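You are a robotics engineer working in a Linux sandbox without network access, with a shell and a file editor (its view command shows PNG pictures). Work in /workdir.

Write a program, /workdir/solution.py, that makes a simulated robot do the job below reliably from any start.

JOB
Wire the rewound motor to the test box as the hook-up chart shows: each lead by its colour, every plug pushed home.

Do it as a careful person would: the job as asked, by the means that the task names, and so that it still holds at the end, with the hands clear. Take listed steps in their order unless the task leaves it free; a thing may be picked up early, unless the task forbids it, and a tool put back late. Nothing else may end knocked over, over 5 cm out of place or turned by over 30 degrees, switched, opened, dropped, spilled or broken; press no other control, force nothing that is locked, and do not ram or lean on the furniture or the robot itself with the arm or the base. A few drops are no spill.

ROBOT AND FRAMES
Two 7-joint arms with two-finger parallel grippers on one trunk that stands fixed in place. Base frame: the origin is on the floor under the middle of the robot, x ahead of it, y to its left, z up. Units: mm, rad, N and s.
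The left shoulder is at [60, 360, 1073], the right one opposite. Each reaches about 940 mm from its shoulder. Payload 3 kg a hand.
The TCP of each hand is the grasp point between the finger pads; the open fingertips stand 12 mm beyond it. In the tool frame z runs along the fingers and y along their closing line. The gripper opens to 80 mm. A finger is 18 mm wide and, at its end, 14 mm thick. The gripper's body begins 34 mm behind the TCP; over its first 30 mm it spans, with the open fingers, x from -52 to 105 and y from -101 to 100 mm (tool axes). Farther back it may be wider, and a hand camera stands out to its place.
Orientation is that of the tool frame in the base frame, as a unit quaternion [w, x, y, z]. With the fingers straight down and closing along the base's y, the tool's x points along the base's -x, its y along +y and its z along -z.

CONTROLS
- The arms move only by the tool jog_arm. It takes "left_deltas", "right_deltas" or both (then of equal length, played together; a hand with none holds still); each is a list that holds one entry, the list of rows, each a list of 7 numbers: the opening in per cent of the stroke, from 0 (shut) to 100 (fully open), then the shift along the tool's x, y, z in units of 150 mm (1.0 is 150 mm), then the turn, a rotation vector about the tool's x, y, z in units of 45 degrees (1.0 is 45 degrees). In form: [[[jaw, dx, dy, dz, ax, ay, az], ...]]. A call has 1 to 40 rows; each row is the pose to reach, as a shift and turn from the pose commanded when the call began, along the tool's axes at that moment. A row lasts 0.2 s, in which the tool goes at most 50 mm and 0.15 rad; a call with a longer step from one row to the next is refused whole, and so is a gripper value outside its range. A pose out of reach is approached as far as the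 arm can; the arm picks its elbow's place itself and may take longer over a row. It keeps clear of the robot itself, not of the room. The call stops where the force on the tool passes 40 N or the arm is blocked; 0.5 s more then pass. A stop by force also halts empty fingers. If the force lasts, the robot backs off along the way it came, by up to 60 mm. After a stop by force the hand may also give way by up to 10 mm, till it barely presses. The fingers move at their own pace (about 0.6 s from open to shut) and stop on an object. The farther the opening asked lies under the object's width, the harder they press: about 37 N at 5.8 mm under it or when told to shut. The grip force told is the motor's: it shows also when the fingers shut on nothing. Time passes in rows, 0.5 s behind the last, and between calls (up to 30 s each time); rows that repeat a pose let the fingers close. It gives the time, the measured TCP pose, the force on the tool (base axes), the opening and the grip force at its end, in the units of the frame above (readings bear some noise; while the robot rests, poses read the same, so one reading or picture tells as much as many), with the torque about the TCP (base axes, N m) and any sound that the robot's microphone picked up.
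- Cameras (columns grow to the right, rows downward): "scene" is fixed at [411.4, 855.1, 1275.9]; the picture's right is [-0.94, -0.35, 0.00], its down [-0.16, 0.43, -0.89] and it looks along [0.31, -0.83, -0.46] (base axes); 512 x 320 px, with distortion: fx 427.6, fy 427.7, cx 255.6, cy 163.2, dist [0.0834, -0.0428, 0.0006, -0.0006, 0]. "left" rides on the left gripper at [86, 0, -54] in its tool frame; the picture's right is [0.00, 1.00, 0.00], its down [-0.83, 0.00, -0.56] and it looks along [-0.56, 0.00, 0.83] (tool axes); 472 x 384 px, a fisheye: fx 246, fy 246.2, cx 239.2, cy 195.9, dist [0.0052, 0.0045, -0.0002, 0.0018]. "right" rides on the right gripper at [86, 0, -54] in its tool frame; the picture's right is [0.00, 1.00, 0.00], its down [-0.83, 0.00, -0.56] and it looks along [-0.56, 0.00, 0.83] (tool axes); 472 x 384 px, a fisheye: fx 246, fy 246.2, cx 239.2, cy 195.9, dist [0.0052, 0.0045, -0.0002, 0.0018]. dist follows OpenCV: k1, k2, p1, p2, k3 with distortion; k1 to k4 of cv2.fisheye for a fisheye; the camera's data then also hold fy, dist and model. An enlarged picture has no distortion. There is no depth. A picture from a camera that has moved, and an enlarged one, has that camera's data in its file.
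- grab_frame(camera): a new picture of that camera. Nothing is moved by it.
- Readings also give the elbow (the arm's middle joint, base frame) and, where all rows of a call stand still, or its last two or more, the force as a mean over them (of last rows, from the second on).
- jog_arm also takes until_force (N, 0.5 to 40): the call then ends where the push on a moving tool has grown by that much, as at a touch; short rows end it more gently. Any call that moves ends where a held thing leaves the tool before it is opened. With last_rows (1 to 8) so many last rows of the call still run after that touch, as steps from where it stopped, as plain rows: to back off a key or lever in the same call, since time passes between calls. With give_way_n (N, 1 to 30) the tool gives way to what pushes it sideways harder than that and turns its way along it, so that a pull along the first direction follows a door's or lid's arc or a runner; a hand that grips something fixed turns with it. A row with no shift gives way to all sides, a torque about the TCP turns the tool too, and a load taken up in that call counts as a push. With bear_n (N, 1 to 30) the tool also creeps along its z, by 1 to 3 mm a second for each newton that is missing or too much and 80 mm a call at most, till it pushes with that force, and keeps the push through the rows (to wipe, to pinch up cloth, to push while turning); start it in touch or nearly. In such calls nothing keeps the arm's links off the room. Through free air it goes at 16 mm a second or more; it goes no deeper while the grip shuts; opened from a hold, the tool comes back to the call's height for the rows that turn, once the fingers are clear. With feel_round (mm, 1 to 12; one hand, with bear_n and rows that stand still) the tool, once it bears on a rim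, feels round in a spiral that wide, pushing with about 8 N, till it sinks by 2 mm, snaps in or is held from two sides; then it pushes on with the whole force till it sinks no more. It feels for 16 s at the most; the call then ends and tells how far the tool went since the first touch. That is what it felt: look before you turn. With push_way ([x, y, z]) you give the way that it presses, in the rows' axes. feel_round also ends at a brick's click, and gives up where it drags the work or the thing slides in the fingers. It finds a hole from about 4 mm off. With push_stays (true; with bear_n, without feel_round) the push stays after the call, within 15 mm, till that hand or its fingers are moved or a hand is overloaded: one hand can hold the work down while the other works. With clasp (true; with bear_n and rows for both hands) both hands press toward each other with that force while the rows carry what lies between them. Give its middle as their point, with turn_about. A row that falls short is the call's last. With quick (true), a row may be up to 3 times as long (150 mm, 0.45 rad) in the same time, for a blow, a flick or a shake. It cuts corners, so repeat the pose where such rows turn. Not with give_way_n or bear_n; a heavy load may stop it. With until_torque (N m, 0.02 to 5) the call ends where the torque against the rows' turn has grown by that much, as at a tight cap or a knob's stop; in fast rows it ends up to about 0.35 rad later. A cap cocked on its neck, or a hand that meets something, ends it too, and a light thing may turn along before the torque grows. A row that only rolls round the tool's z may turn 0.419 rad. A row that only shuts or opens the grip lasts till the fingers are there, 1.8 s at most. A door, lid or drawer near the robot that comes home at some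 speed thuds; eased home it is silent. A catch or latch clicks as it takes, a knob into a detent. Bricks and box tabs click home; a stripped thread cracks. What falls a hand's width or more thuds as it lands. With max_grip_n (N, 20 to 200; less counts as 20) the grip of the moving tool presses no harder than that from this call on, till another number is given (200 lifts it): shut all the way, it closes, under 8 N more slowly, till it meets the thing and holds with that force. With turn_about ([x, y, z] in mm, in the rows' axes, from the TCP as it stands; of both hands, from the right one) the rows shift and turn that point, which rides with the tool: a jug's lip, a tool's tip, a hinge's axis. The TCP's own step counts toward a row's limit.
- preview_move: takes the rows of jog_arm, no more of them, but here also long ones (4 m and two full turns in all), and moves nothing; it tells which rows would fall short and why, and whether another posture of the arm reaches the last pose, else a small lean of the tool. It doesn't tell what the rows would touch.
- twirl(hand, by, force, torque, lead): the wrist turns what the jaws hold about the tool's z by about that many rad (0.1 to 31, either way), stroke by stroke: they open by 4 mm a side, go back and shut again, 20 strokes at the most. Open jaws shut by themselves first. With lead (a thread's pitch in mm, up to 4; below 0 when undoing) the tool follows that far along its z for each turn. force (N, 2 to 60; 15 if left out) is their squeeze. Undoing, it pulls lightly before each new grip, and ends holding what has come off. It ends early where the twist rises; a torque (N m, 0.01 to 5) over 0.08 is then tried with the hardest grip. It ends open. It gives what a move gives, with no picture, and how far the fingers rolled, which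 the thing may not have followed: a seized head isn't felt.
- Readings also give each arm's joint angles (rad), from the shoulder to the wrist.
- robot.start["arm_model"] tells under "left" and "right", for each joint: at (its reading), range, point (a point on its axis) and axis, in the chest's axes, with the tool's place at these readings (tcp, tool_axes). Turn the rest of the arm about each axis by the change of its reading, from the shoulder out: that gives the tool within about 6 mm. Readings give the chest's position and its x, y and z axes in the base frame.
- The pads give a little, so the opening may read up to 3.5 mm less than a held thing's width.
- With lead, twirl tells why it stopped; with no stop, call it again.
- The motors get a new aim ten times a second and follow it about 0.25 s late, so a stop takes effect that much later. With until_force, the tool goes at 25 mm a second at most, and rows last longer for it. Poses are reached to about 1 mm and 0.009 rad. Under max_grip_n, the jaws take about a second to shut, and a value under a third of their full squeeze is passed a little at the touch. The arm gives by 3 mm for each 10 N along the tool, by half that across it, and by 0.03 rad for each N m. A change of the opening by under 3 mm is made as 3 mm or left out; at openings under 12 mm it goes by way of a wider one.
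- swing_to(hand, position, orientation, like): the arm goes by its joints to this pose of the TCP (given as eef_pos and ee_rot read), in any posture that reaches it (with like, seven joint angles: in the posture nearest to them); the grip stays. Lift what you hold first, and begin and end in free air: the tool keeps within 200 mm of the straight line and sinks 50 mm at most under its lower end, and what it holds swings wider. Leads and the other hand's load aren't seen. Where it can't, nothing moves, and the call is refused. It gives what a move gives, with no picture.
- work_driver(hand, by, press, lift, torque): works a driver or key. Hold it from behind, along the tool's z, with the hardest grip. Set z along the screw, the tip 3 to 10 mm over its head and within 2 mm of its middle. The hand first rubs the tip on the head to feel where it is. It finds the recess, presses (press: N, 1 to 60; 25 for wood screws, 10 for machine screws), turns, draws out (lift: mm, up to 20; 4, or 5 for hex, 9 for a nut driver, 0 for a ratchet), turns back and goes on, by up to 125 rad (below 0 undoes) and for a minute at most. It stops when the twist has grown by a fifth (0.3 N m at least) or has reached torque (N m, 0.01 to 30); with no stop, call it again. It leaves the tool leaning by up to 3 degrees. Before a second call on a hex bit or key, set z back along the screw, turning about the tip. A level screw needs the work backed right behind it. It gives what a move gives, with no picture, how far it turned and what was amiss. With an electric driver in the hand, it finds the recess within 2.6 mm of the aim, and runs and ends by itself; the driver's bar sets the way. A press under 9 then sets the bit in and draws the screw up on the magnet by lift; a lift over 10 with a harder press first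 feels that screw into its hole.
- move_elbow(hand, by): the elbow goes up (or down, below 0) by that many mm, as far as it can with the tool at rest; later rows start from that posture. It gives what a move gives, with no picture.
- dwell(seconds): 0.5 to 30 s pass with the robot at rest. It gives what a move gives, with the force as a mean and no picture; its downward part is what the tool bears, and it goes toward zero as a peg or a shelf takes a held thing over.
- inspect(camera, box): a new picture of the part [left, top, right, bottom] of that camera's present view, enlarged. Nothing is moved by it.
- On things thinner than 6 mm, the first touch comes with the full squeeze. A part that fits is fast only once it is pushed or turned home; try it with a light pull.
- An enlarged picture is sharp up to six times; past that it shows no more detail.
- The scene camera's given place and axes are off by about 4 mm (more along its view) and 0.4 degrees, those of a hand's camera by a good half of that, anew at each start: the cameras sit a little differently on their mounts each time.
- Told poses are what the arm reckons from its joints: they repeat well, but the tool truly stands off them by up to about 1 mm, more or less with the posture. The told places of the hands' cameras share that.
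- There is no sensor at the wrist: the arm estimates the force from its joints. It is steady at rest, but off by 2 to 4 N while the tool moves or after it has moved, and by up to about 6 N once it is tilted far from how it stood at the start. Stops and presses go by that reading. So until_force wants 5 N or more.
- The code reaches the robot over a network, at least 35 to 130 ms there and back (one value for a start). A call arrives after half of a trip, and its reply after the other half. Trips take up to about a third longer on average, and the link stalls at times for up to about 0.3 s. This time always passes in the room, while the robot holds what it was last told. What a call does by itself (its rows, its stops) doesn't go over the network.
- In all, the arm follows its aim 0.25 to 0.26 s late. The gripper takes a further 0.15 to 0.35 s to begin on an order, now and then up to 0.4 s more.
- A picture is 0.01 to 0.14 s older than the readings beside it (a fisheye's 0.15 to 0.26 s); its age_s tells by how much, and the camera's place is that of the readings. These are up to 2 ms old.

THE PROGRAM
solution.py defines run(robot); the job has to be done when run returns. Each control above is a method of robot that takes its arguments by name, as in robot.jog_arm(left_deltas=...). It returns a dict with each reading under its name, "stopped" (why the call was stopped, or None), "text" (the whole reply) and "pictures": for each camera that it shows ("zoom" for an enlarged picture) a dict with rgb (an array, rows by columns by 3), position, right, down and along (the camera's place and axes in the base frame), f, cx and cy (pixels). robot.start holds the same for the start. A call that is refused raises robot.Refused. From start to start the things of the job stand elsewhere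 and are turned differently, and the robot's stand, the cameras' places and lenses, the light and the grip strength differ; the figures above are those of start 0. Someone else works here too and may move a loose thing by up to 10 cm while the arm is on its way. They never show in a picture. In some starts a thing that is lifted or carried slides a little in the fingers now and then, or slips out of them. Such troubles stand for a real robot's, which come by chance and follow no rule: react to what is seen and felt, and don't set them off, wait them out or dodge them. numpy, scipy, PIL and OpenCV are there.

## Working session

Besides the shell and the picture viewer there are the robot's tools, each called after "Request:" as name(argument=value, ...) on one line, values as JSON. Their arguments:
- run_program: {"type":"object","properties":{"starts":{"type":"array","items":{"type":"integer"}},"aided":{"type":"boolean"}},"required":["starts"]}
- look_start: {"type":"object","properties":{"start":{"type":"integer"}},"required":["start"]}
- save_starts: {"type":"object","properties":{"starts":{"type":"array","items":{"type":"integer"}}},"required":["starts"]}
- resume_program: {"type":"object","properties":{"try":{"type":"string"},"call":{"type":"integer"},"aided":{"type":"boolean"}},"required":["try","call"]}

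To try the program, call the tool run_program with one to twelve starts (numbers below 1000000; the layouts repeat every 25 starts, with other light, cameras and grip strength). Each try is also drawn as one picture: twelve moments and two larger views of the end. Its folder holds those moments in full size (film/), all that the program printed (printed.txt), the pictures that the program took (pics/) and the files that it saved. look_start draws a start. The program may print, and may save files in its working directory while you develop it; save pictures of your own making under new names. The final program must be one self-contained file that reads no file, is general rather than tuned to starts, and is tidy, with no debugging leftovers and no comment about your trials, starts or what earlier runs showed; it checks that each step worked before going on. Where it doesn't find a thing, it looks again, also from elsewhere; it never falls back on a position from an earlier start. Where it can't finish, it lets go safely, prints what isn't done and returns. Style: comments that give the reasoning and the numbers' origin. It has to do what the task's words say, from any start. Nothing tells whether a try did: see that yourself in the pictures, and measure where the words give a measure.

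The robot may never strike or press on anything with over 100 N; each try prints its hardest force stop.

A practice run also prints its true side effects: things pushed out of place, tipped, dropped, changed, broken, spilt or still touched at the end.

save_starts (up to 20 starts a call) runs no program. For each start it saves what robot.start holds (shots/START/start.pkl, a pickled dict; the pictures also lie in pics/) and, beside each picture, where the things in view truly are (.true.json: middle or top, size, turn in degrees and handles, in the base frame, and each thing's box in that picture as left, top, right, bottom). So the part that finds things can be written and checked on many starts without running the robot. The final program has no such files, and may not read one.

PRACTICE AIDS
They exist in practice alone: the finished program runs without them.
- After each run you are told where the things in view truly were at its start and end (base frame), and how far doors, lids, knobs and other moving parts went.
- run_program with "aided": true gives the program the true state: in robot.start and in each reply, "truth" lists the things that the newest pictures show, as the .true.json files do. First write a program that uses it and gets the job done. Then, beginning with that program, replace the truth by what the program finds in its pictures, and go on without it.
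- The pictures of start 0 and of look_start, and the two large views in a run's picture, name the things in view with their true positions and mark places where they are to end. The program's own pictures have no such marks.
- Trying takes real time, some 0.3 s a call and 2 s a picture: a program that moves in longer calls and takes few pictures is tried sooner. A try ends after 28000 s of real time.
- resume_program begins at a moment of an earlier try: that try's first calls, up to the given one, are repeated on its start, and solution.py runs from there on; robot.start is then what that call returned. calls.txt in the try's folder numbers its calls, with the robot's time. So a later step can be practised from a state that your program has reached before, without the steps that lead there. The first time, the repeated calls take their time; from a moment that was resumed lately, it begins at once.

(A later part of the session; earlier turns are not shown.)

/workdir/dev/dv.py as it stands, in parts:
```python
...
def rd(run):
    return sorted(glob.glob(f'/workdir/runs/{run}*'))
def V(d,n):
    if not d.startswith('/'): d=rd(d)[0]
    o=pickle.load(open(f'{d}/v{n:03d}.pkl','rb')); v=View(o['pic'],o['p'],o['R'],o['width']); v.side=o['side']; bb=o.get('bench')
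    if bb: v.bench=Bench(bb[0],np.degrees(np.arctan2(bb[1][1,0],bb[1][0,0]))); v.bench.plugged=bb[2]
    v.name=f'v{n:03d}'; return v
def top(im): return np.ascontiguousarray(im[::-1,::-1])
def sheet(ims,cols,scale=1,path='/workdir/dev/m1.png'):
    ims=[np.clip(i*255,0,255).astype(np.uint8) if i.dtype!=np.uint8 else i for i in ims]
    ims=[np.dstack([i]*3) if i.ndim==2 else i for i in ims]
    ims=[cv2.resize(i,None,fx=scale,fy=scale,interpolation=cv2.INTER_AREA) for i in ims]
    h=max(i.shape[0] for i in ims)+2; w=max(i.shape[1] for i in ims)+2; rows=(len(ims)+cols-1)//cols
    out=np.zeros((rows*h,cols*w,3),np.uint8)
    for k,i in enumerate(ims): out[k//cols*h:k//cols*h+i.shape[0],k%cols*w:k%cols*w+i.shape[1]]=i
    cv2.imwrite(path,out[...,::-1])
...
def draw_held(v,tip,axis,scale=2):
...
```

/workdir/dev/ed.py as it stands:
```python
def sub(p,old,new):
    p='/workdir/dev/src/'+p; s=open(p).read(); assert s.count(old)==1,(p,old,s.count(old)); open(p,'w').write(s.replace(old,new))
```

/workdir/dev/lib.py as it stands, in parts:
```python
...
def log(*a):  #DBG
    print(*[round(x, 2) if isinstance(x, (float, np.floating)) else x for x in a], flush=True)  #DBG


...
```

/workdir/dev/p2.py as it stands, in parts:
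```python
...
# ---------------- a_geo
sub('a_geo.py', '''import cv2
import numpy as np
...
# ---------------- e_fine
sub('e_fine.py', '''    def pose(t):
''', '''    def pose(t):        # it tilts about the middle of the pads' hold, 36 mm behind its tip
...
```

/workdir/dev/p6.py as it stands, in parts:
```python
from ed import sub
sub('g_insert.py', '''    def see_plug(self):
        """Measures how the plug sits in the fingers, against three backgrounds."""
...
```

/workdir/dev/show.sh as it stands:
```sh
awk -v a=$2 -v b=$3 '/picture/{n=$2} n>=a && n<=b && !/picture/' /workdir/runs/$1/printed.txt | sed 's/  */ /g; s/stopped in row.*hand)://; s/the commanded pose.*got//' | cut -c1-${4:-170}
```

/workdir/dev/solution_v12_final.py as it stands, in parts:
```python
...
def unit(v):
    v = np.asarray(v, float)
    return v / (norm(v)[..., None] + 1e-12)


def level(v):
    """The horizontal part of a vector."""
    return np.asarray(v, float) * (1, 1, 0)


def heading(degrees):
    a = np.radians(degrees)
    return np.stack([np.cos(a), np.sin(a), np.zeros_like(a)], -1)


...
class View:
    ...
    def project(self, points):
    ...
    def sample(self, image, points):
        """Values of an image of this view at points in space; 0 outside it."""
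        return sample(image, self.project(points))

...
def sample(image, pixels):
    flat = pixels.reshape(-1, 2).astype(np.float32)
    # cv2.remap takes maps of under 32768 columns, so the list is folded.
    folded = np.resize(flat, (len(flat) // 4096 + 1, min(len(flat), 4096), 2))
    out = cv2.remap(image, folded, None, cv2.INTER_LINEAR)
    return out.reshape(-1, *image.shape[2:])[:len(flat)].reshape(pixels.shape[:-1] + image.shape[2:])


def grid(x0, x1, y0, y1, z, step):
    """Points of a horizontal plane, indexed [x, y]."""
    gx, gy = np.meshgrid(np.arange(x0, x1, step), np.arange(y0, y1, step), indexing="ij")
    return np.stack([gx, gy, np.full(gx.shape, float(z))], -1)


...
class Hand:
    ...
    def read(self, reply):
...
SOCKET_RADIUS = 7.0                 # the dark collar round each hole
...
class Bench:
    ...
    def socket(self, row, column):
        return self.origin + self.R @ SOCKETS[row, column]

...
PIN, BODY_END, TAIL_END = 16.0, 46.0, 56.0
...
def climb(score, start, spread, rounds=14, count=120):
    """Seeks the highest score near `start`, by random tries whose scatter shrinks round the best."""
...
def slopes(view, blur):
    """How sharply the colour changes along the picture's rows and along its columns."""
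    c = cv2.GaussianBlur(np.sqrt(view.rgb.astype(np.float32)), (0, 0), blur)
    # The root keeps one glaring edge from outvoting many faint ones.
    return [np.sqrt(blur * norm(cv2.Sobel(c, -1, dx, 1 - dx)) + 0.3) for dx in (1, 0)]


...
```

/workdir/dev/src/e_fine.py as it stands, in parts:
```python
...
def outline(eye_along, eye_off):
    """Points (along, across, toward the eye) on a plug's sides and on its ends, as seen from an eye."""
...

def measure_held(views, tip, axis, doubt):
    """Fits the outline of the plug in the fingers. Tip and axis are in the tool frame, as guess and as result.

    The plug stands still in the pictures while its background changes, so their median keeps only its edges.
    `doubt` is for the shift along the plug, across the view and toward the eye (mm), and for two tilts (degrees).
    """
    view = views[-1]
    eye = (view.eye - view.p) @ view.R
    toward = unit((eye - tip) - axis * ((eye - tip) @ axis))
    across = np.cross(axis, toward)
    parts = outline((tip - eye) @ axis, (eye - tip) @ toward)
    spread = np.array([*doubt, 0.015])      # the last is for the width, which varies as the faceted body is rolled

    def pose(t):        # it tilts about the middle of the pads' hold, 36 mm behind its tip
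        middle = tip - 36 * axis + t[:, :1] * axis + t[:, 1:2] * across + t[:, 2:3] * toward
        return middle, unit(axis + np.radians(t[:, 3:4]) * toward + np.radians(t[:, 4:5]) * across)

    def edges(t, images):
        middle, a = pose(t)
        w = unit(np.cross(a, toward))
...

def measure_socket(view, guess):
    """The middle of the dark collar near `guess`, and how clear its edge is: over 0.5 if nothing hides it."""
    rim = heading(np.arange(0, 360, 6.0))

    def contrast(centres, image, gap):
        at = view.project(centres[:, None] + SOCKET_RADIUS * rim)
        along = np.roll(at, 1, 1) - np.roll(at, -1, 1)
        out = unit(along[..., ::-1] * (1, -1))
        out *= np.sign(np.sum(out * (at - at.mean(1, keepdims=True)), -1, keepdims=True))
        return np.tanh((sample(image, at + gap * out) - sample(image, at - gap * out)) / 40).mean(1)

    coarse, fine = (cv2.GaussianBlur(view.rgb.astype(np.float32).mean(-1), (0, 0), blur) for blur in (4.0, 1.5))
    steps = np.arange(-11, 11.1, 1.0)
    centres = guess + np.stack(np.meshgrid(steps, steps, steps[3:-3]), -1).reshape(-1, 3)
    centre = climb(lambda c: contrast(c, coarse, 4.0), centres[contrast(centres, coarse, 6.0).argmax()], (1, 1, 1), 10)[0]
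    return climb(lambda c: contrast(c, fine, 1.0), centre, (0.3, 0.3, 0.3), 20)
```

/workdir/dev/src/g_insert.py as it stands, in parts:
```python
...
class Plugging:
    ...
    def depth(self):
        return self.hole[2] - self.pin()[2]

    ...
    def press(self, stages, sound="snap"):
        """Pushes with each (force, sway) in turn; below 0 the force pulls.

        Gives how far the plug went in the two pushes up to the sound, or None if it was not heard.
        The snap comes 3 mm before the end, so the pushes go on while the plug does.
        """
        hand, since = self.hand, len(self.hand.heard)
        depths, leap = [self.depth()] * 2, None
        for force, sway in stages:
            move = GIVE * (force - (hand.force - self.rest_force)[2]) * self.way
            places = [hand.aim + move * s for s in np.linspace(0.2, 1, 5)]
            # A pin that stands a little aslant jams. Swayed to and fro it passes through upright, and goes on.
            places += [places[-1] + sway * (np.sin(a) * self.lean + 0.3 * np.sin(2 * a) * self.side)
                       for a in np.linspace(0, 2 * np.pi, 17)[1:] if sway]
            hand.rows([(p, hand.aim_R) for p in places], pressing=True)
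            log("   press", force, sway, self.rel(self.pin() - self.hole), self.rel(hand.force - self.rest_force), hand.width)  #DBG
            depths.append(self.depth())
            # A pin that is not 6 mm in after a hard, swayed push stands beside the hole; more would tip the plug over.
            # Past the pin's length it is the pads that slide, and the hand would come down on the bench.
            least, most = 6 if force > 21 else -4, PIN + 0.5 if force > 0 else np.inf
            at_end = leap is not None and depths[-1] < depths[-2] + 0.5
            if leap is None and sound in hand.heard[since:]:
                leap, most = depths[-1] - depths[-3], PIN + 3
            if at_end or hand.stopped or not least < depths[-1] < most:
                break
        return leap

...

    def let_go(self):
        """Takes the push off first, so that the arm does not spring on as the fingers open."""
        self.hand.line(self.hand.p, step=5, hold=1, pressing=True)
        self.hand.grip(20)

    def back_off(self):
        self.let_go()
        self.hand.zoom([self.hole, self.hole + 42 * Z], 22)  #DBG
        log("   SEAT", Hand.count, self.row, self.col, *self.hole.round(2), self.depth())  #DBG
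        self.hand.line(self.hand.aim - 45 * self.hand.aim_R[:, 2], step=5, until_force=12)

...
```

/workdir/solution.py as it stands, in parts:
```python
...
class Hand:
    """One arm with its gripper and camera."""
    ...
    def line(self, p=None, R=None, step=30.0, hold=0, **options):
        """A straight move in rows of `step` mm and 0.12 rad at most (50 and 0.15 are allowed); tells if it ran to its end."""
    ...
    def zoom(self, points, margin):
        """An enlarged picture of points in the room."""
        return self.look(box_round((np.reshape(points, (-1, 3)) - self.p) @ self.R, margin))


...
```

View /workdir/dev/m1.png

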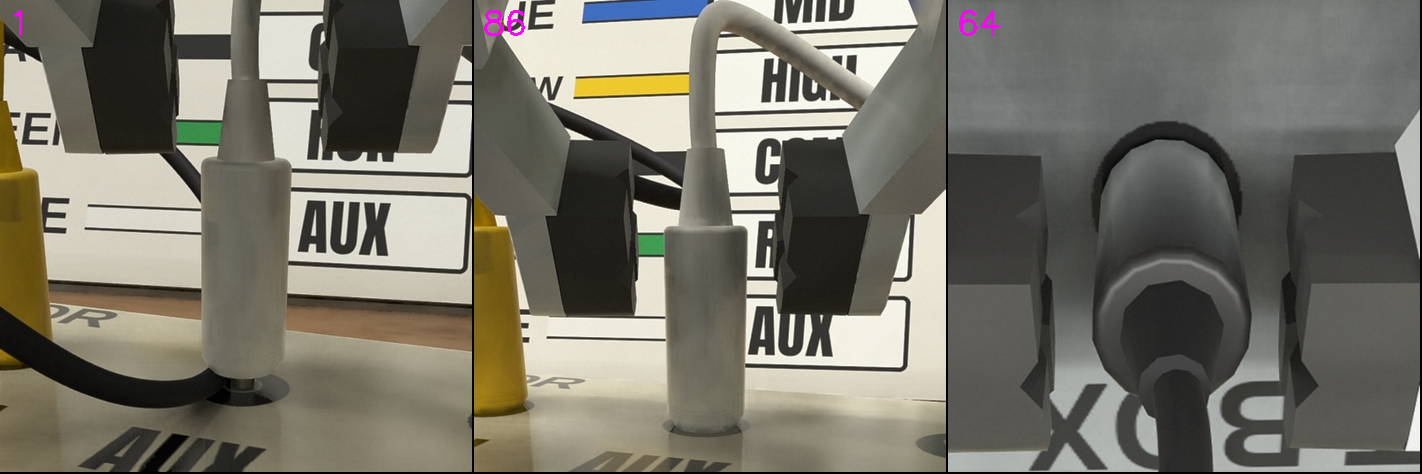

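```bash
cd /workdir/dev; python3 - <<'E'
from ed import sub
sub('e_fine.py','def measure_held(views, tip, axis, doubt):','def measure_held(views, tip, axis, doubt, hidden=0):')
sub('e_fine.py','''(mm), and for two tilts (degrees).
    """''','''(mm), and for two tilts (degrees).
    From its tip on, the length `hidden` is in a socket.
    """''')
sub('e_fine.py','    parts = outline((tip - eye) @ axis, (eye - tip) @ toward)\n','    parts = [part[part[:, 0] >= hidden] for part in outline((tip - eye) @ axis, (eye - tip) @ toward)]\n')
s=open('src/e_fine.py').read()
i=s.index('def measure_socket')
s=s[:i]+'''def collar_edge(view, image, centres, reach):
    """How much brighter it is `reach` pixels outside collars than inside: up to 1, at 60 points from the far side round."""
    away = np.degrees(np.arctan2(*(centres[0] - view.eye)[1::-1]))
    at = view.project(centres[:, None] + SOCKET_RADIUS * heading(away + np.arange(0, 360, 6.0)))
    along = np.roll(at, 1, 1) - np.roll(at, -1, 1)
    out = unit(along[..., ::-1] * (1, -1))
    out *= np.sign(np.sum(out * (at - at.mean(1, keepdims=True)), -1, keepdims=True))
    return np.tanh((sample(image, at + reach * out) - sample(image, at - reach * out)) / 40)


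def measure_socket(view, guess):
    """The middle of the dark collar near `guess`, and how clear its edge is: over 0.5 if nothing hides it."""
    def contrast(centres, image, reach):
        return collar_edge(view, image, centres, reach).mean(1)

    coarse, fine = (cv2.GaussianBlur(view.rgb.astype(np.float32).mean(-1), (0, 0), blur) for blur in (4.0, 1.5))
    steps = np.arange(-11, 11.1, 1.0)
    centres = guess + np.stack(np.meshgrid(steps, steps, steps[3:-3]), -1).reshape(-1, 3)
    centre = climb(lambda c: contrast(c, coarse, 4.0), centres[contrast(centres, coarse, 6.0).argmax()], (1, 1, 1), 10)[0]
    return climb(lambda c: contrast(c, fine, 1.0), centre, (0.3, 0.3, 0.3), 20)
'''
open('src/e_fine.py','w').write(s)
E
python3 build.py; cp solution_v12_final.py ../solution.py
cat > gp.py <<'E'
from dv import *
import sys
def measure_gap(view, socket):
    tip, axis = measure_held([view], (socket - (PIN-1) * Z - view.p) @ view.R, -Z @ view.R, (3.0, 1.2, 2.5, 0.4, 0.4), PIN)
    foot = view.p + view.R @ (tip - PIN * axis)
    gaps = np.arange(-2, 7, 0.2)
    image = cv2.GaussianBlur(view.rgb.astype(np.float32).mean(-1), (0, 0), 1.0)
    e = collar_edge(view, image, foot - gaps[:, None] * Z, 1.5)[:, 15:46].mean(1)
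    return gaps[e.argmax()], e, gaps, tip, axis, foot
def cases(runs):
    for r in runs:
        for d in rd(r):
            for l in open(d+'/printed.txt'):
                w=l.split()
                if w and w[0]=='SEAT':
                    v=V(d,int(w[1])); row,col=int(w[2]),int(w[3]); hole=np.array(list(map(float,w[4:7])))
                    sock=v.bench.socket(row,col) if v.bench else hole
                    yield d.split('/')[-1],int(w[1]),v,row,col,hole,sock
if __name__=='__main__':
    ims=[]
    for d,n,v,row,col,hole,sock in cases(sys.argv[1:]):
        g,e,gaps,tip,axis,foot=measure_gap(v,level(hole)+sock[2]*Z)
        print(d,n,'TM'[row],col,'gap %.1f'%g,'e %.2f'%e.max(),'low %.2f high %.2f'%(e[gaps<1.5].max(),e[gaps>=1.5].max()),(foot-hole).round(1))
        if abs(g)>0.9: ims.append(top(draw_held(v,tip,axis,1)))
    if ims: sheet(ims[:12],4,0.7)
E
python3 gp.py 077 076
```

```text
1856 lines
   held [-5.18 -1.03 -2.79 -0.01  0.09  0.02] q 4.51 tip [30.64  0.16 50.07]
077_start13 1 M 4 gap 3.4 e 0.52 low -0.00 high 0.52 [3.  0.  6.2]
   held [-1.54  0.18  0.79  0.03 -0.1   0.  ] q 8.09 tip [12.38 -0.57 39.43]
076_start13 19 M 2 gap -0.6 e 0.63 low 0.63 high 0.21 [-0.8 -0.1 -0.4]
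   held [-0.77  0.09  0.97  0.01  0.1  -0.  ] q 5.0 tip [17.51  2.46 43.93]
076_start13 37 M 3 gap -0.6 e 0.53 low 0.53 high 0.12 [-0.9  0.4 -0.8]
   held [ 1.05  0.13  0.26 -0.05 -0.23  0.01] q 4.62 tip [-38.45   2.29   5.34]
076_start13 49 T 2 gap 1.4 e 0.48 low 0.48 high 0.46 [-0.2  0.1  2. ]
   held [ 2.48 -0.25  1.22 -0.17  0.42  0.02] q 4.07 tip [-40.68  -1.16  10.53]
076_start13 64 T 3 gap 1.2 e 0.65 low 0.65 high 0.61 [-1.1 -0.2  6.5]
   held [-1.23  0.12  3.32  0.02  0.15 -0.01] q 6.58 tip [17.52  2.73 41.62]
076_start13 74 M 1 gap -0.6 e 0.52 low 0.52 high 0.13 [-3.1  1.2 -0.1]
   held [-3.76  0.27  4.59 -0.02  0.04 -0.01] q 4.92 tip [18.8  -0.77 40.1 ]
076_start13 86 M 4 gap 0.6 e 0.44 low 0.44 high 0.09 [-4.4 -1.2  1.5]
   held [-1.13  0.06  1.89  0.01 -0.09 -0.  ] q 6.62 tip [17.96  1.54 44.7 ]
076_start13 98 M 0 gap -0.8 e 0.62 low 0.62 high 0.14 [-1.8  0.7 -0.4]
   held [-1.58  0.07  1.04  0.01  0.01  0.01] q 6.96 tip [16.28 -0.88 41.14]
076_start13 110 M 5 gap -0.6 e 0.54 low 0.54 high 0.13 [-1.  -0.3 -0.6]
   held [ 1.42  0.05 -1.85 -0.05  0.15  0.01] q 4.7 tip [-41.83  -0.85   5.72]
076_start13 126 T 1 gap 1.4 e 0.61 low 0.61 high 0.55 [ 1.9  0.2 -2.9]
   held [ 1.61  0.15  0.22 -0.06 -0.04  0.01] q 4.18 tip [-37.13   3.48   5.8 ]
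076_start13 136 T 4 gap 1.0 e 0.55 low 0.55 high 0.34 [-0.2  0.1  0.9]
   held [ 1.43  0.41  0.08 -0.04  0.08  0.01] q 4.96 tip [-38.46  -1.07   5.06]
076_start13 146 T 5 gap 1.6 e 0.58 low 0.58 high 0.58 [-0.1  0.4  1.1]
   held [ 1.87  0.25  0.09 -0.05 -0.26  0.01] q 4.18 tip [-39.85   2.56   7.15]
076_start13 156 T 0 gap 0.8 e 0.58 low 0.58 high 0.25 [-0.1  0.2  0.7]
   held [-1.72  0.19  1.41  0.04 -0.02 -0.  ] q 7.83 tip [17.95  0.89 36.35]
076_start26 19 M 2 gap -0.6 e 0.65 low 0.65 high 0.15 [-1.4 -0.3  0.2]
   held [-1.72 -0.47  1.45  0.02  0.05 -0.  ] q 4.86 tip [22.03  0.44 37.79]
076_start26 35 M 3 gap -0.8 e 0.64 low 0.64 high 0.09 [-1.5  0.  -0.2]
   held [-3.84  0.14 -1.52 -0.02 -0.16  0.02] q 4.72 tip [-33.74  -0.1    3.55]
076_start26 47 T 2 gap 1.4 e 0.56 low 0.56 high 0.52 [ 1.5  0.1 -1.1]
   held [-0.72  0.24 -1.76 -0.06  0.01  0.03] q 5.31 tip [-38.53   0.58   5.17]
076_start26 57 T 3 gap 1.6 e 0.71 low 0.67 high 0.71 [ 1.8  0.2 -2.5]
   held [ 0.67  0.12  1.03  0.06  0.03 -0.  ] q 6.78 tip [21.84 -0.61 37.89]
076_start26 67 M 1 gap -0.6 e 0.61 low 0.61 high 0.11 [-0.9  0.5  0.5]
   held [-3.05  0.2   2.93 -0.01  0.02  0.  ] q 4.05 tip [17.69  0.98 34.21]
076_start26 79 M 4 gap 0.4 e 0.49 low 0.49 high 0.11 [-2.8 -0.8  1.7]
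   held [ 0.28 -0.23  2.98 -0.07  0.22 -0.  ] q 6.99 tip [23.81 -1.1  39.35]
076_start26 91 M 0 gap -0.8 e 0.73 low 0.73 high 0.15 [-2.8  0.9  1. ]
   held [-1.84 -0.14  1.54 -0.    0.22  0.  ] q 6.43 tip [18.52  0.32 36.36]
076_start26 103 M 5 gap -0.6 e 0.60 low 0.60 high 0.11 [-1.4 -0.6  0.3]
   held [-1.41  0.3  -0.53 -0.05  0.03  0.02] q 5.23 tip [-38.97   0.34   2.63]
076_start26 115 T 1 gap 1.4 e 0.63 low 0.63 high 0.60 [0.6 0.3 0.8]
   held [-3.52  0.52 -0.12 -0.04 -0.2   0.02] q 4.25 tip [-32.61  -0.16   3.4 ]
076_start26 125 T 4 gap 1.2 e 0.57 low 0.57 high 0.44 [0.1 0.5 0.5]
   held [ 0.32 -0.04 -2.32 -0.04  0.18  0.05] q 4.24 tip [-39.9    0.97   6.84]
076_start26 135 T 5 gap 2.0 e 0.53 low 0.27 high 0.53 [ 2.3  0.1 -3.3]
   held [-4.47 -0.25  0.35 -0.03 -0.02  0.01] q 4.49 tip [-30.4    0.21   4.13]
076_start26 145 T 0 gap 1.4 e 0.61 low 0.61 high 0.54 [-0.3 -0.3  2.1]
   held [-2.62  0.29  1.22  0.03 -0.04  0.  ] q 7.9 tip [19.15 -0.45 36.69]
076_start38 19 M 2 gap -0.6 e 0.58 low 0.58 high 0.14 [-1.3 -0.1  0.3]
   held [ 2.09  0.02  1.6   0.01  0.07 -0.  ] q 5.38 tip [18.82  1.95 41.93]
076_start38 33 M 3 gap -0.6 e 0.45 low 0.45 high 0.11 [-1.5  0.5 -0.2]
   held [-0.75 -0.15 -0.19 -0.04  0.39  0.01] q 4.44 tip [-37.08   2.3    7.23]
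076_start38 45 T 2 gap 1.0 e 0.59 low 0.59 high 0.30 [ 0.2 -0.   0.4]
   held [ 0.4   0.01 -2.02 -0.06  0.13  0.04] q 4.95 tip [-39.1   -0.41   2.3 ]
076_start38 55 T 3 gap 1.6 e 0.65 low 0.64 high 0.65 [ 2.   0.1 -2.8]
   held [ 2.31 -0.1   1.38  0.03  0.08 -0.  ] q 6.93 tip [20.28  1.21 43.02]
076_start38 65 M 1 gap -0.6 e 0.52 low 0.52 high 0.12 [-1.3  0.4 -0.5]
   held [-4.43  0.38  1.93 -0.01 -0.28 -0.  ] q 5.22 tip [20.57 -0.51 35.73]
076_start38 77 M 4 gap 1.0 e 0.44 low 0.44 high 0.13 [-1.9 -0.4  2.5]
   held [ 1.84  0.04  0.45  0.04  0.07 -0.  ] q 6.51 tip [19.46  1.2  41.57]
076_start38 89 M 0 gap -0.6 e 0.56 low 0.56 high 0.13 [-0.4  0.2 -0.2]
   held [-2.64  0.3   1.16 -0.02 -0.19  0.  ] q 6.41 tip [20.2  -0.56 36.82]
076_start38 102 M 5 gap -0.6 e 0.54 low 0.54 high 0.12 [-1.2 -0.1  0.4]
   held [-0.6   0.23 -1.37 -0.03 -0.16  0.04] q 4.78 tip [-37.39  -0.59   2.64]
076_start38 114 T 1 gap 1.6 e 0.54 low 0.53 high 0.54 [ 1.4  0.2 -0.6]
   held [-1.14 -0.45 -0.22 -0.04  0.19  0.01] q 4.06 tip [-35.76   2.23   5.54]
076_start38 125 T 4 gap 1.2 e 0.57 low 0.57 high 0.45 [ 0.2 -0.4  0.8]
   held [-1.39  0.06 -0.43 -0.03  0.19  0.02] q 4.77 tip [-37.16  -0.36   1.87]
076_start38 135 T 5 gap 1.0 e 0.54 low 0.54 high 0.34 [ 0.4  0.1 -0.1]
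   held [-1.41  0.07  0.11  0.    0.02  0.  ] q 4.56 tip [-32.92   1.84  13.45]
076_start38 145 T 0 gap 1.4 e 0.56 low 0.56 high 0.53 [-0.1  0.1  1.6]
   held [ 0.83  0.35  0.93  0.02 -0.46 -0.  ] q 8.04 tip [12.69  3.93 37.9 ]
076_start63 19 M 2 gap -0.4 e 0.49 low 0.49 high 0.21 [-0.9 -0.2 -0.4]
   held [-0.48  0.29  1.36  0.02  0.    0.  ] q 5.58 tip [14.9   0.4  41.54]
076_start63 33 M 3 gap -0.6 e 0.54 low 0.54 high 0.10 [-1.2  0.7 -0.7]
   held [ 3.53 -0.05 -1.1  -0.07  0.14  0.03] q 5.19 tip [-42.79   0.71   9.  ]
076_start63 45 T 2 gap 1.2 e 0.66 low 0.66 high 0.48 [ 1.1  0.  -0.8]
   held [ 0.34  0.03 -0.79 -0.03  0.31  0.01] q 5.03 tip [-41.35   4.26   9.59]
076_start63 57 T 3 gap 1.0 e 0.69 low 0.69 high 0.45 [ 0.8  0.1 -1.4]
   held [-0.54  0.11  0.41  0.05 -0.07  0.  ] q 7.01 tip [13.05  0.14 39.88]
076_start63 67 M 1 gap -0.6 e 0.54 low 0.54 high 0.14 [-0.4  0.2 -0.7]
   held [ 0.94  0.44  1.18  0.   -0.03  0.  ] q 4.68 tip [13.73  4.85 39.63]
076_start63 79 M 4 gap -0.6 e 0.37 low 0.37 high 0.12 [-1.3 -0.  -0.3]
   held [-0.46  0.31  1.87 -0.01 -0.45  0.  ] q 7.31 tip [18.45 -1.78 44.67]
076_start63 91 M 0 gap -0.8 e 0.75 low 0.75 high 0.17 [-1.7  0.8 -0.6]
   held [ 0.96  0.25  2.14  0.03  0.04 -0.  ] q 6.98 tip [17.42  3.62 40.04]
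076_start63 103 M 5 gap -0.6 e 0.53 low 0.53 high 0.10 [-2.1 -0.5 -0.5]
   held [ 0.24 -0.12 -1.36 -0.06  0.32  0.02] q 4.61 tip [-38.89   4.28   5.35]
076_start63 119 T 1 gap 1.2 e 0.55 low 0.55 high 0.44 [ 1.4 -0.  -1.9]
   held [ 2.48  0.5  -0.03 -0.06 -0.11  0.01] q 4.44 tip [-39.31   0.29   6.21]
076_start63 129 T 4 gap 1.2 e 0.61 low 0.61 high 0.49 [0.1 0.5 0.8]
   held [ 2.1   0.4  -2.77 -0.05 -0.08  0.05] q 4.88 tip [-41.17   4.04   8.22]
076_start63 139 T 5 gap 1.6 e 0.56 low 0.55 high 0.56 [ 2.8  0.2 -3.4]
   held [ 2.42  0.34 -0.2  -0.07 -0.44  0.01] q 5.04 tip [-41.72   1.08   7.95]
076_start63 149 T 0 gap 1.2 e 0.66 low 0.66 high 0.57 [0.2 0.2 0.4]
```

```bash
cd /workdir/dev; cat > gp2.py <<'E'
from gp import *
want={('076_start13',49),('076_start26',135),('076_start38',77),('076_start13',74),('077_start13',1),('076_start13',64)}
ims=[]
for d,n,v,row,col,hole,sock in cases(['076','077']):
    if (d,n) in want:
        g,e,gaps,tip,axis,foot=measure_gap(v,level(hole)+sock[2]*Z)
        im=draw_held(v,tip,axis,2)
        for u in (v.project(foot+7*heading(np.arange(0,360,6.)))+0.5)*2-0.5: cv2.circle(im,(int(round(u[0])),int(round(u[1]))),1,(0,255,255),-1)
        c=v.project(foot+15*Z)*2; x=int(c[0])
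        ims.append(top(im[60:-60,x-230:x+230]))
sheet(ims,3,0.8)
E
python3 gp2.py >/dev/null
```

```text
(no output)
```

View /workdir/dev/m1.png

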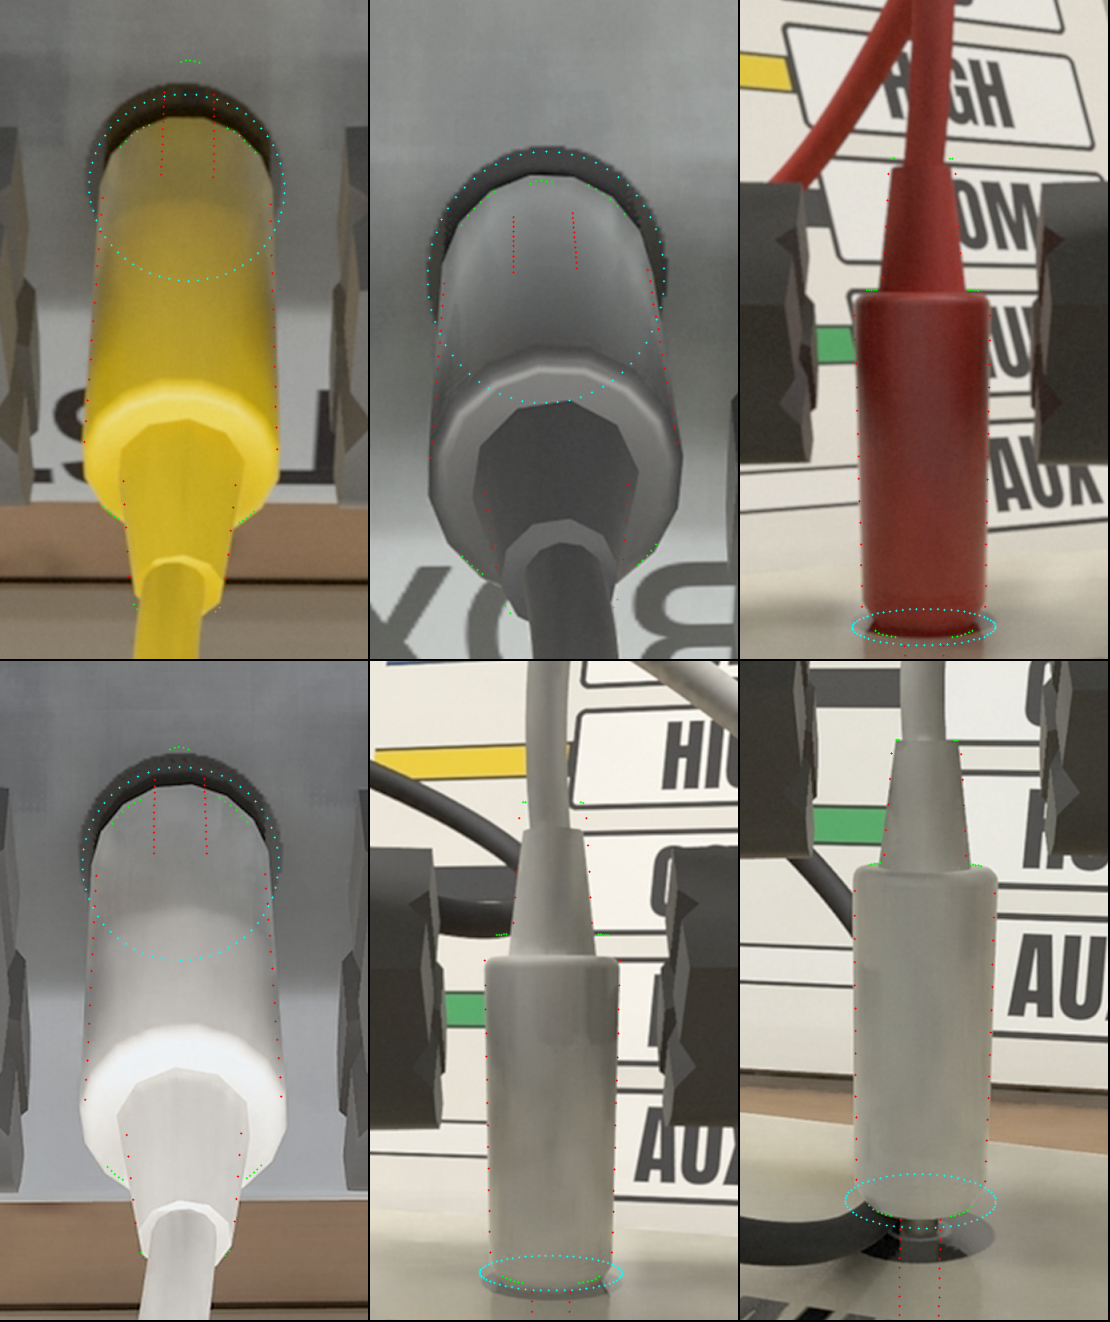

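```bash
cd /workdir/dev; python3 - <<'E'
from ed import sub
sub('e_fine.py','def measure_held(views, tip, axis, doubt, hidden=0):','def measure_held(views, tip, axis, doubt):')
sub('e_fine.py','''    From its tip on, the length `hidden` is in a socket.
''','')
sub('e_fine.py','    parts = [part[part[:, 0] >= hidden] for part in outline((tip - eye) @ axis, (eye - tip) @ toward)]\n','    parts = outline((tip - eye) @ axis, (eye - tip) @ toward)\n')
sub('g_insert.py','''        self.hand.zoom([self.hole, self.hole + 42 * Z], 22)  #DBG
        log("   SEAT", Hand.count, self.row, self.col, *self.hole.round(2), self.depth())  #DBG
''','')
sub('g_insert.py','''    def let_go(self):
        """Takes the push off first, so that the arm does not spring on as the fingers open."""
        self.hand.line(self.hand.p, step=5, hold=1, pressing=True)
''','''    def shot(self, tag):  #DBG
        self.hand.zoom(level(self.hole) + (self.socket[2] + 3) * Z, 39)  #DBG
        log("   SEAT", Hand.count, self.row, self.col, *self.hole.round(2), self.depth(), tag)  #DBG
  #DBG
    def let_go(self):
        """Takes the push off first, so that the arm does not spring on as the fingers open."""
        self.hand.line(self.hand.p, step=5, hold=1, pressing=True)
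        self.shot("end")  #DBG
''')
sub('g_insert.py','''            # A pin that is not 6 mm in after a hard''','''            if force == 18: self.shot("mid")  #DBG
            # A pin that is not 6 mm in after a hard''')
E
cat build.py; python3 build.py; sed -i 's/^def log(\*args):/def log(*args):/' ../solution.py; grep -n "def log" -A6 ../solution.py
```

```text
import sys, glob, re
final = '--final' in sys.argv
parts = [a for a in sys.argv[1:] if not a.startswith('--')]
files = sorted(glob.glob('/workdir/dev/src/[a-y]_*.py')) + ['/workdir/dev/' + (parts[0] if parts else 'src/z_run.py')]
text = ''.join(open(f).read() for f in files)
open('/workdir/dev/lib.py', 'w').write(text)
if final:
    text = ''.join(l for l in text.splitlines(True) if not l.rstrip().endswith('#DBG'))
    text = re.sub(r'\n{4,}', '\n\n\n', text)
open('/workdir/solution.py', 'w').write(text)
compile(text, 'solution.py', 'exec')
print(len(text.splitlines()), 'lines')
1859 lines
219:def log(*a):  #DBG
220-    print(*[round(x, 2) if isinstance(x, (float, np.floating)) else x for x in a], flush=True)  #DBG
221-
222-
223-# ---------------------------------------------------------------- the arms
224-
225-LOOP_HEIGHT = 170.0     # above the table: the cable of a lead that is plugged in stands no higher
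```

```bash
cd /workdir/dev; python3 - <<'E'
from ed import sub
sub('a_geo.py','''    print(*[round(x, 2) if isinstance(x, (float, np.floating)) else x for x in a], flush=True)  #DBG
''','''    with open("log.txt", "a") as f: say(*[round(x, 2) if isinstance(x, (float, np.floating)) else x for x in a], file=f)  #DBG
say = print  #DBG
def print(*a, **k): say(*a, **k); log(*a)  #DBG
''')
E
sed -i 's/printed.txt/log.txt/' lg2.sh show.sh; for d in ../runs/07[67]_*; do cp $d/printed.txt $d/log.txt; done; python3 build.py
```

```text
1861 lines
```

Request:
run_program(starts=[88,39,41,37])

```text
start 88: the program ran to its end; ended at 1313 s after 701 calls; force stops 0; side effects: none; picture: runs/078_start88/film.png
truly, at the start (base frame, mm): red test lead middle [583.0, 354.0, 722.0]; red plug middle [549.0, 255.0, 726.0], turned -1.0 degrees; red plug middle [593.0, 250.0, 726.0], turned 161.0 degrees; blue test lead middle [597.0, -288.0, 724.0]; blue plug middle [551.0, -187.0, 726.0], turned 15.0 degrees; blue plug middle [597.0, -188.0, 726.0], turned -166.0 degrees; yellow test lead middle [695.0, 356.0, 722.0]; yellow plug middle [654.0, 259.0, 726.0], turned -7.0 degrees; yellow plug middle [697.0, 251.0, 726.0], turned 161.0 degrees; black test lead middle [662.0, -286.0, 723.0]; black plug middle [648.0, -187.0, 726.0], turned 176.0 degrees; black plug middle [690.0, -180.0, 726.0], turned 173.0 degrees; green test lead middle [832.0, 403.0, 722.0]; green plug middle [768.0, 320.0, 726.0], turned -20.0 degrees; green plug middle [808.0, 301.0, 726.0], turned 148.0 degrees; white test lead middle [820.0, -292.0, 723.0]
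truly, at the end (base frame, mm): red test lead middle [737.0, 153.0, 790.0]; red plug middle [762.0, 110.0, 772.0], turned 151.0 degrees; red plug middle [647.0, 150.0, 772.0], turned -45.0 degrees; blue test lead middle [718.0, 36.0, 839.0]; blue plug middle [762.0, -50.0, 772.0], turned 28.0 degrees; blue plug middle [647.0, 110.0, 772.0], turned -99.0 degrees; yellow test lead middle [717.0, 56.0, 849.0]; yellow plug middle [762.0, 30.0, 772.0], turned 168.0 degrees; yellow plug middle [647.0, 70.0, 772.0], turned -3.0 degrees; black test lead middle [694.0, 82.0, 807.0]; black plug middle [762.0, 70.0, 772.0], turned 7.0 degrees; black plug middle [647.0, 30.0, 772.0], turned -159.0 degrees; green test lead middle [714.0, 93.0, 821.0]; green plug middle [762.0, 150.0, 772.0], turned 154.0 degrees; green plug middle [647.0, -10.0, 772.0], turned -72.0 degrees; white test lead middle [709.0, -35.0, 777.0]
The chart asks for red from test socket 1 to motor socket 2; yellow from test socket 3 to motor socket 4; green from test socket 5 to motor socket 1; blue from test socket 2 to motor socket 6; black from test socket 4 to motor socket 3; white from test socket 6 to motor socket 5 (counted from the left).
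All twelve plugs have snapped home.

start 39: the program ran to its end; ended at 1363 s after 733 calls; force stops 0; side effects: none; picture: runs/078_start39/film.png
truly, at the start (base frame, mm): red test lead middle [634.0, 214.0, 722.0]; red plug middle [632.0, 109.0, 726.0], turned 17.0 degrees; red plug middle [675.0, 117.0, 726.0], turned 179.0 degrees; blue test lead middle [614.0, -475.0, 723.0]; blue plug middle [630.0, -371.0, 726.0], turned 149.0 degrees; blue plug middle [671.0, -386.0, 726.0], turned 92.0 degrees; yellow test lead middle [747.0, 162.0, 722.0]; yellow plug middle [723.0, 59.0, 726.0], turned 3.0 degrees; yellow plug middle [767.0, 58.0, 726.0], turned 171.0 degrees; black test lead middle [762.0, -470.0, 723.0]; black plug middle [736.0, -368.0, 726.0], turned 172.0 degrees; black plug middle [780.0, -366.0, 726.0], turned 10.0 degrees; green test lead middle [843.0, 181.0, 722.0]; green plug middle [805.0, 83.0, 726.0], turned -3.0 degrees; green plug middle [849.0, 76.0, 726.0], turned 165.0 degrees; white test lead middle [854.0, -499.0, 723.0]
truly, at the end (base frame, mm): red test lead middle [786.0, -45.0, 788.0]; red plug middle [812.0, -90.0, 772.0], turned 162.0 degrees; red plug middle [697.0, -50.0, 772.0], turned -51.0 degrees; blue test lead middle [777.0, -159.0, 836.0]; blue plug middle [812.0, -250.0, 772.0], turned 19.0 degrees; blue plug middle [697.0, -90.0, 772.0], turned -82.0 degrees; yellow test lead middle [784.0, -117.0, 831.0]; yellow plug middle [812.0, -170.0, 772.0], turned -97.0 degrees; yellow plug middle [697.0, -130.0, 772.0], turned 10.0 degrees; black test lead middle [774.0, -174.0, 837.0]; black plug middle [812.0, -130.0, 772.0], turned 17.0 degrees; black plug middle [697.0, -170.0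, 772.0], turned 173.0 degrees; green test lead middle [771.0, -115.0, 836.0]; green plug middle [812.0, -50.0, 772.0], turned 151.0 degrees; green plug middle [697.0, -210.0, 772.0], turned -81.0 degrees; white test lead middle [788.0, -253.0, 789.0]
The chart asks for red from test socket 1 to motor socket 2; yellow from test socket 3 to motor socket 4; green from test socket 5 to motor socket 1; blue from test socket 2 to motor socket 6; black from test socket 4 to motor socket 3; white from test socket 6 to motor socket 5 (counted from the left).
All twelve plugs have snapped home.

start 41: the program ran to its end; ended at 1558 s after 861 calls; force stops 0; side effects: none; picture: runs/078_start41/film.png
truly, at the start (base frame, mm): red test lead middle [605.0, 233.0, 722.0]; red plug middle [558.0, 139.0, 726.0], turned -6.0 degrees; red plug middle [601.0, 128.0, 726.0], turned 145.0 degrees; blue test lead middle [595.0, -389.0, 723.0]; blue plug middle [587.0, -284.0, 726.0], turned 162.0 degrees; blue plug middle [631.0, -290.0, 726.0], turned 104.0 degrees; yellow test lead middle [679.0, 315.0, 723.0]; yellow plug middle [657.0, 210.0, 726.0], turned 114.0 degrees; yellow plug middle [697.0, 214.0, 727.0], turned -37.0 degrees; black test lead middle [688.0, -382.0, 723.0]; black plug middle [676.0, -277.0, 726.0], turned 164.0 degrees; black plug middle [720.0, -282.0, 726.0], turned 3.0 degrees; green test lead middle [744.0, 257.0, 724.0]; green plug middle [776.0, 156.0, 726.0], turned -150.0 degrees; green plug middle [814.0, 177.0, 726.0], turned -151.0 degrees; white test lead middle [792.0, -367.0, 723.0]
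truly, at the end (base frame, mm): red test lead middle [737.0, 56.0, 788.0]; red plug middle [762.0, 10.0, 772.0], turned 165.0 degrees; red plug middle [647.0, 50.0, 772.0], turned -49.0 degrees; blue test lead middle [731.0, -51.0, 832.0]; blue plug middle [647.0, 10.0, 772.0], turned 50.0 degrees; blue plug middle [762.0, -150.0, 772.0], turned 13.0 degrees; yellow test lead middle [753.0, -23.0, 806.0]; yellow plug middle [647.0, -30.0, 772.0], turned -118.0 degrees; yellow plug middle [762.0, -70.0, 772.0], turned 169.0 degrees; black test lead middle [748.0, -74.0, 806.0]; black plug middle [762.0, -30.0, 772.0], turned 13.0 degrees; black plug middle [647.0, -70.0, 772.0], turned -171.0 degrees; green test lead middle [733.0, -51.0, 830.0]; green plug middle [647.0, -110.0, 772.0], turned 121.0 degrees; green plug middle [762.0, 50.0, 772.0], turned 157.0 degrees; white test lead middle [737.0, -158.0, 788.0]
The chart asks for red from test socket 1 to motor socket 2; yellow from test socket 3 to motor socket 4; green from test socket 5 to motor socket 1; blue from test socket 2 to motor socket 6; black from test socket 4 to motor socket 3; white from test socket 6 to motor socket 5 (counted from the left).
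With the yellow lead, something covers the socket.
With the black lead, something lies under the fingers beside the black plug.
All twelve plugs have snapped home.

start 37: the program ran to its end; ended at 1230 s after 693 calls; force stops 0; side effects: none; picture: runs/078_start37/film.png
truly, at the start (base frame, mm): red test lead middle [633.0, 299.0, 725.0]; red plug middle [572.0, 216.0, 726.0], turned 158.0 degrees; red plug middle [607.0, 195.0, 726.0], turned 157.0 degrees; blue test lead middle [586.0, -326.0, 723.0]; blue plug middle [549.0, -228.0, 726.0], turned 178.0 degrees; blue plug middle [593.0, -222.0, 726.0], turned 120.0 degrees; yellow test lead middle [668.0, 289.0, 722.0]; yellow plug middle [664.0, 183.0, 726.0], turned 13.0 degrees; yellow plug middle [707.0, 191.0, 726.0], turned 178.0 degrees; black test lead middle [681.0, -410.0, 723.0]; black plug middle [659.0, -307.0, 726.0], turned 170.0 degrees; black plug middle [703.0, -307.0, 726.0], turned 9.0 degrees; green test lead middle [843.0, 276.0, 722.0]; green plug middle [832.0, 172.0, 726.0], turned 11.0 degrees; green plug middle [875.0, 176.0, 726.0], turned 180.0 degrees; white test lead middle [791.0, -375.0, 723.0]
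truly, at the end (base frame, mm): red test lead middle [738.0, 55.0, 788.0]; red plug middle [762.0, 10.0, 772.0], turned 162.0 degrees; red plug middle [647.0, 50.0, 772.0], turned -45.0 degrees; blue test lead middle [721.0, -66.0, 828.0]; blue plug middle [762.0, -150.0, 772.0], turned 26.0 degrees; blue plug middle [647.0, 10.0, 772.0], turned -82.0 degrees; yellow test lead middle [717.0, -41.0, 831.0]; yellow plug middle [762.0, -70.0, 772.0], turned 169.0 degrees; yellow plug middle [647.0, -30.0, 772.0], turned 30.0 degrees; black test lead middle [740.0, -86.0, 817.0]; black plug middle [762.0, -30.0, 772.0], turned 27.0 degrees; black plug middle [647.0, -70.0, 772.0], turned 167.0 degrees; green test lead middle [717.0, -34.0, 844.0]; green plug middle [762.0, 50.0, 772.0], turned 153.0 degrees; green plug middle [647.0, -110.0, 772.0], turned -100.0 degrees; white test lead middle [737.0, -153.0, 789.0]
The chart asks for red from test socket 1 to motor socket 2; yellow from test socket 3 to motor socket 4; green from test socket 5 to motor socket 1; blue from test socket 2 to motor socket 6; black from test socket 4 to motor socket 3; white from test socket 6 to motor socket 5 (counted from the left).
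All twelve plugs have snapped home.
```

```bash
cd /workdir/dev; cp solution_v12_final.py ../solution.py; cat > gp.py <<'E'
from dv import *
import sys
def measure_gap(view, guess, dbg=False):
    rgb = cv2.GaussianBlur(view.rgb.astype(np.float32), (0, 0), 1.5)
    toward = unit(level(view.eye - guess)); across = np.cross(Z, toward)
    shifts = grid(-2, 2.1, -5, 5.1, 0, 0.125).reshape(-1, 3)
    centres = guess + shifts[:, :1] * across + shifts[:, 1:2] * Z
    edge = collar_edge(view, rgb.mean(-1), centres, 2.0)[:, 20:41].mean(1)
    c = centres[edge.argmax()]
    a = np.radians(np.linspace(-45, 45, 15))[:, None]
    heights = np.arange(-1, 8, 0.1)
    rims = c + heights[:, None, None] * Z + 5.5 * (np.cos(a) * toward + np.sin(a) * across)
    step = np.percentile(view.sample(slopes(view, 2.0)[1], rims), 35, axis=1)
    return c, edge.max(), heights, step, rims
def cases(runs):
    for r in runs:
        for d in rd(r):
            for l in open(d+'/log.txt'):
                w=l.split()
                if w and w[0]=='SEAT':
                    v=V(d,int(w[1])); row,col=int(w[2]),int(w[3]); hole=np.array(list(map(float,w[4:7])))
                    sock=v.bench.socket(row,col) if v.bench else hole+2*Z
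                    yield d.split('/')[-1],int(w[1]),v,row,col,hole,sock,float(w[7]),(w[8:]+['end'])[0]
if __name__=='__main__':
    ims={}
    for d,n,v,row,col,hole,sock,depth,tag in cases(sys.argv[1:]):
        if tag=='mid' and depth>13.5: continue
        c,e,h,step,rims=measure_gap(v,level(hole)+sock[2]*Z)
        im=v.rgb.copy()
        for u in v.project(c+7*heading(np.arange(0,360,12.))): cv2.circle(im,(int(u[0]),int(u[1])),2,(0,255,255),-1)
        m=h>(2.6 if row==0 else 1.5); k=np.argmax(step*m)
        for u in v.project(rims[k]): cv2.circle(im,(int(u[0]),int(u[1])),2,(255,0,255),-1)
        im=top(im)[70:-70,70:-70].copy(); cv2.putText(im,'%.1f %.1f'%(step[k],h[k]),(4,40),0,1.4,(255,0,255),3)
        ims.setdefault((row,tag),[]).append((step[k],im,e,h[k],d,n))
    out=[]
    for key,l in sorted(ims.items()):
        l.sort(key=lambda x:x[0])
        print(key,len(l),'step',np.round([x[0] for x in l],1).tolist()); print('   edge',np.round(sorted(x[2] for x in l),2)[[0,1,2,-1]])
        out+=[x[1] for x in (l[::-1] if key[1]=='end' else l)[:8]]
    sheet(out,8,0.5)
E
python3 gp.py 078
```

```text
(0, 'end') 24 step [0.800000011920929, 0.800000011920929, 0.800000011920929, 0.8999999761581421, 0.8999999761581421, 0.8999999761581421, 0.8999999761581421, 0.8999999761581421, 0.8999999761581421, 0.8999999761581421, 1.0, 1.0, 1.0, 1.0, 1.0, 1.100000023841858, 1.100000023841858, 1.100000023841858, 1.100000023841858, 1.2000000476837158, 1.399999976158142, 1.5, 2.0, 2.0999999046325684]
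   edge [0.11 0.14 0.18 0.77]
(0, 'mid') 17 step [1.600000023841858, 2.700000047683716, 4.099999904632568, 4.400000095367432, 4.5, 4.5, 4.599999904632568, 4.800000190734863, 4.900000095367432, 5.0, 5.0, 5.099999904632568, 5.300000190734863, 5.400000095367432, 5.400000095367432, 5.400000095367432, 5.400000095367432]
   edge [0.12 0.35 0.43 0.82]
(1, 'end') 24 step [1.100000023841858, 1.2000000476837158, 1.2000000476837158, 1.2000000476837158, 1.2000000476837158, 1.2999999523162842, 1.2999999523162842, 1.2999999523162842, 1.2999999523162842, 1.399999976158142, 1.399999976158142, 1.399999976158142, 1.399999976158142, 1.399999976158142, 1.399999976158142, 1.5, 1.5, 1.5, 1.5, 1.5, 1.5, 1.5, 1.600000023841858, 1.600000023841858]
   edge [0.38 0.49 0.52 0.76]
(1, 'mid') 15 step [1.5, 1.7000000476837158, 1.899999976158142, 2.700000047683716, 4.099999904632568, 4.199999809265137, 4.400000095367432, 4.599999904632568, 4.599999904632568, 4.800000190734863, 4.800000190734863, 5.0, 5.199999809265137, 5.199999809265137, 5.400000095367432]
   edge [0.41 0.52 0.54 0.79]
```

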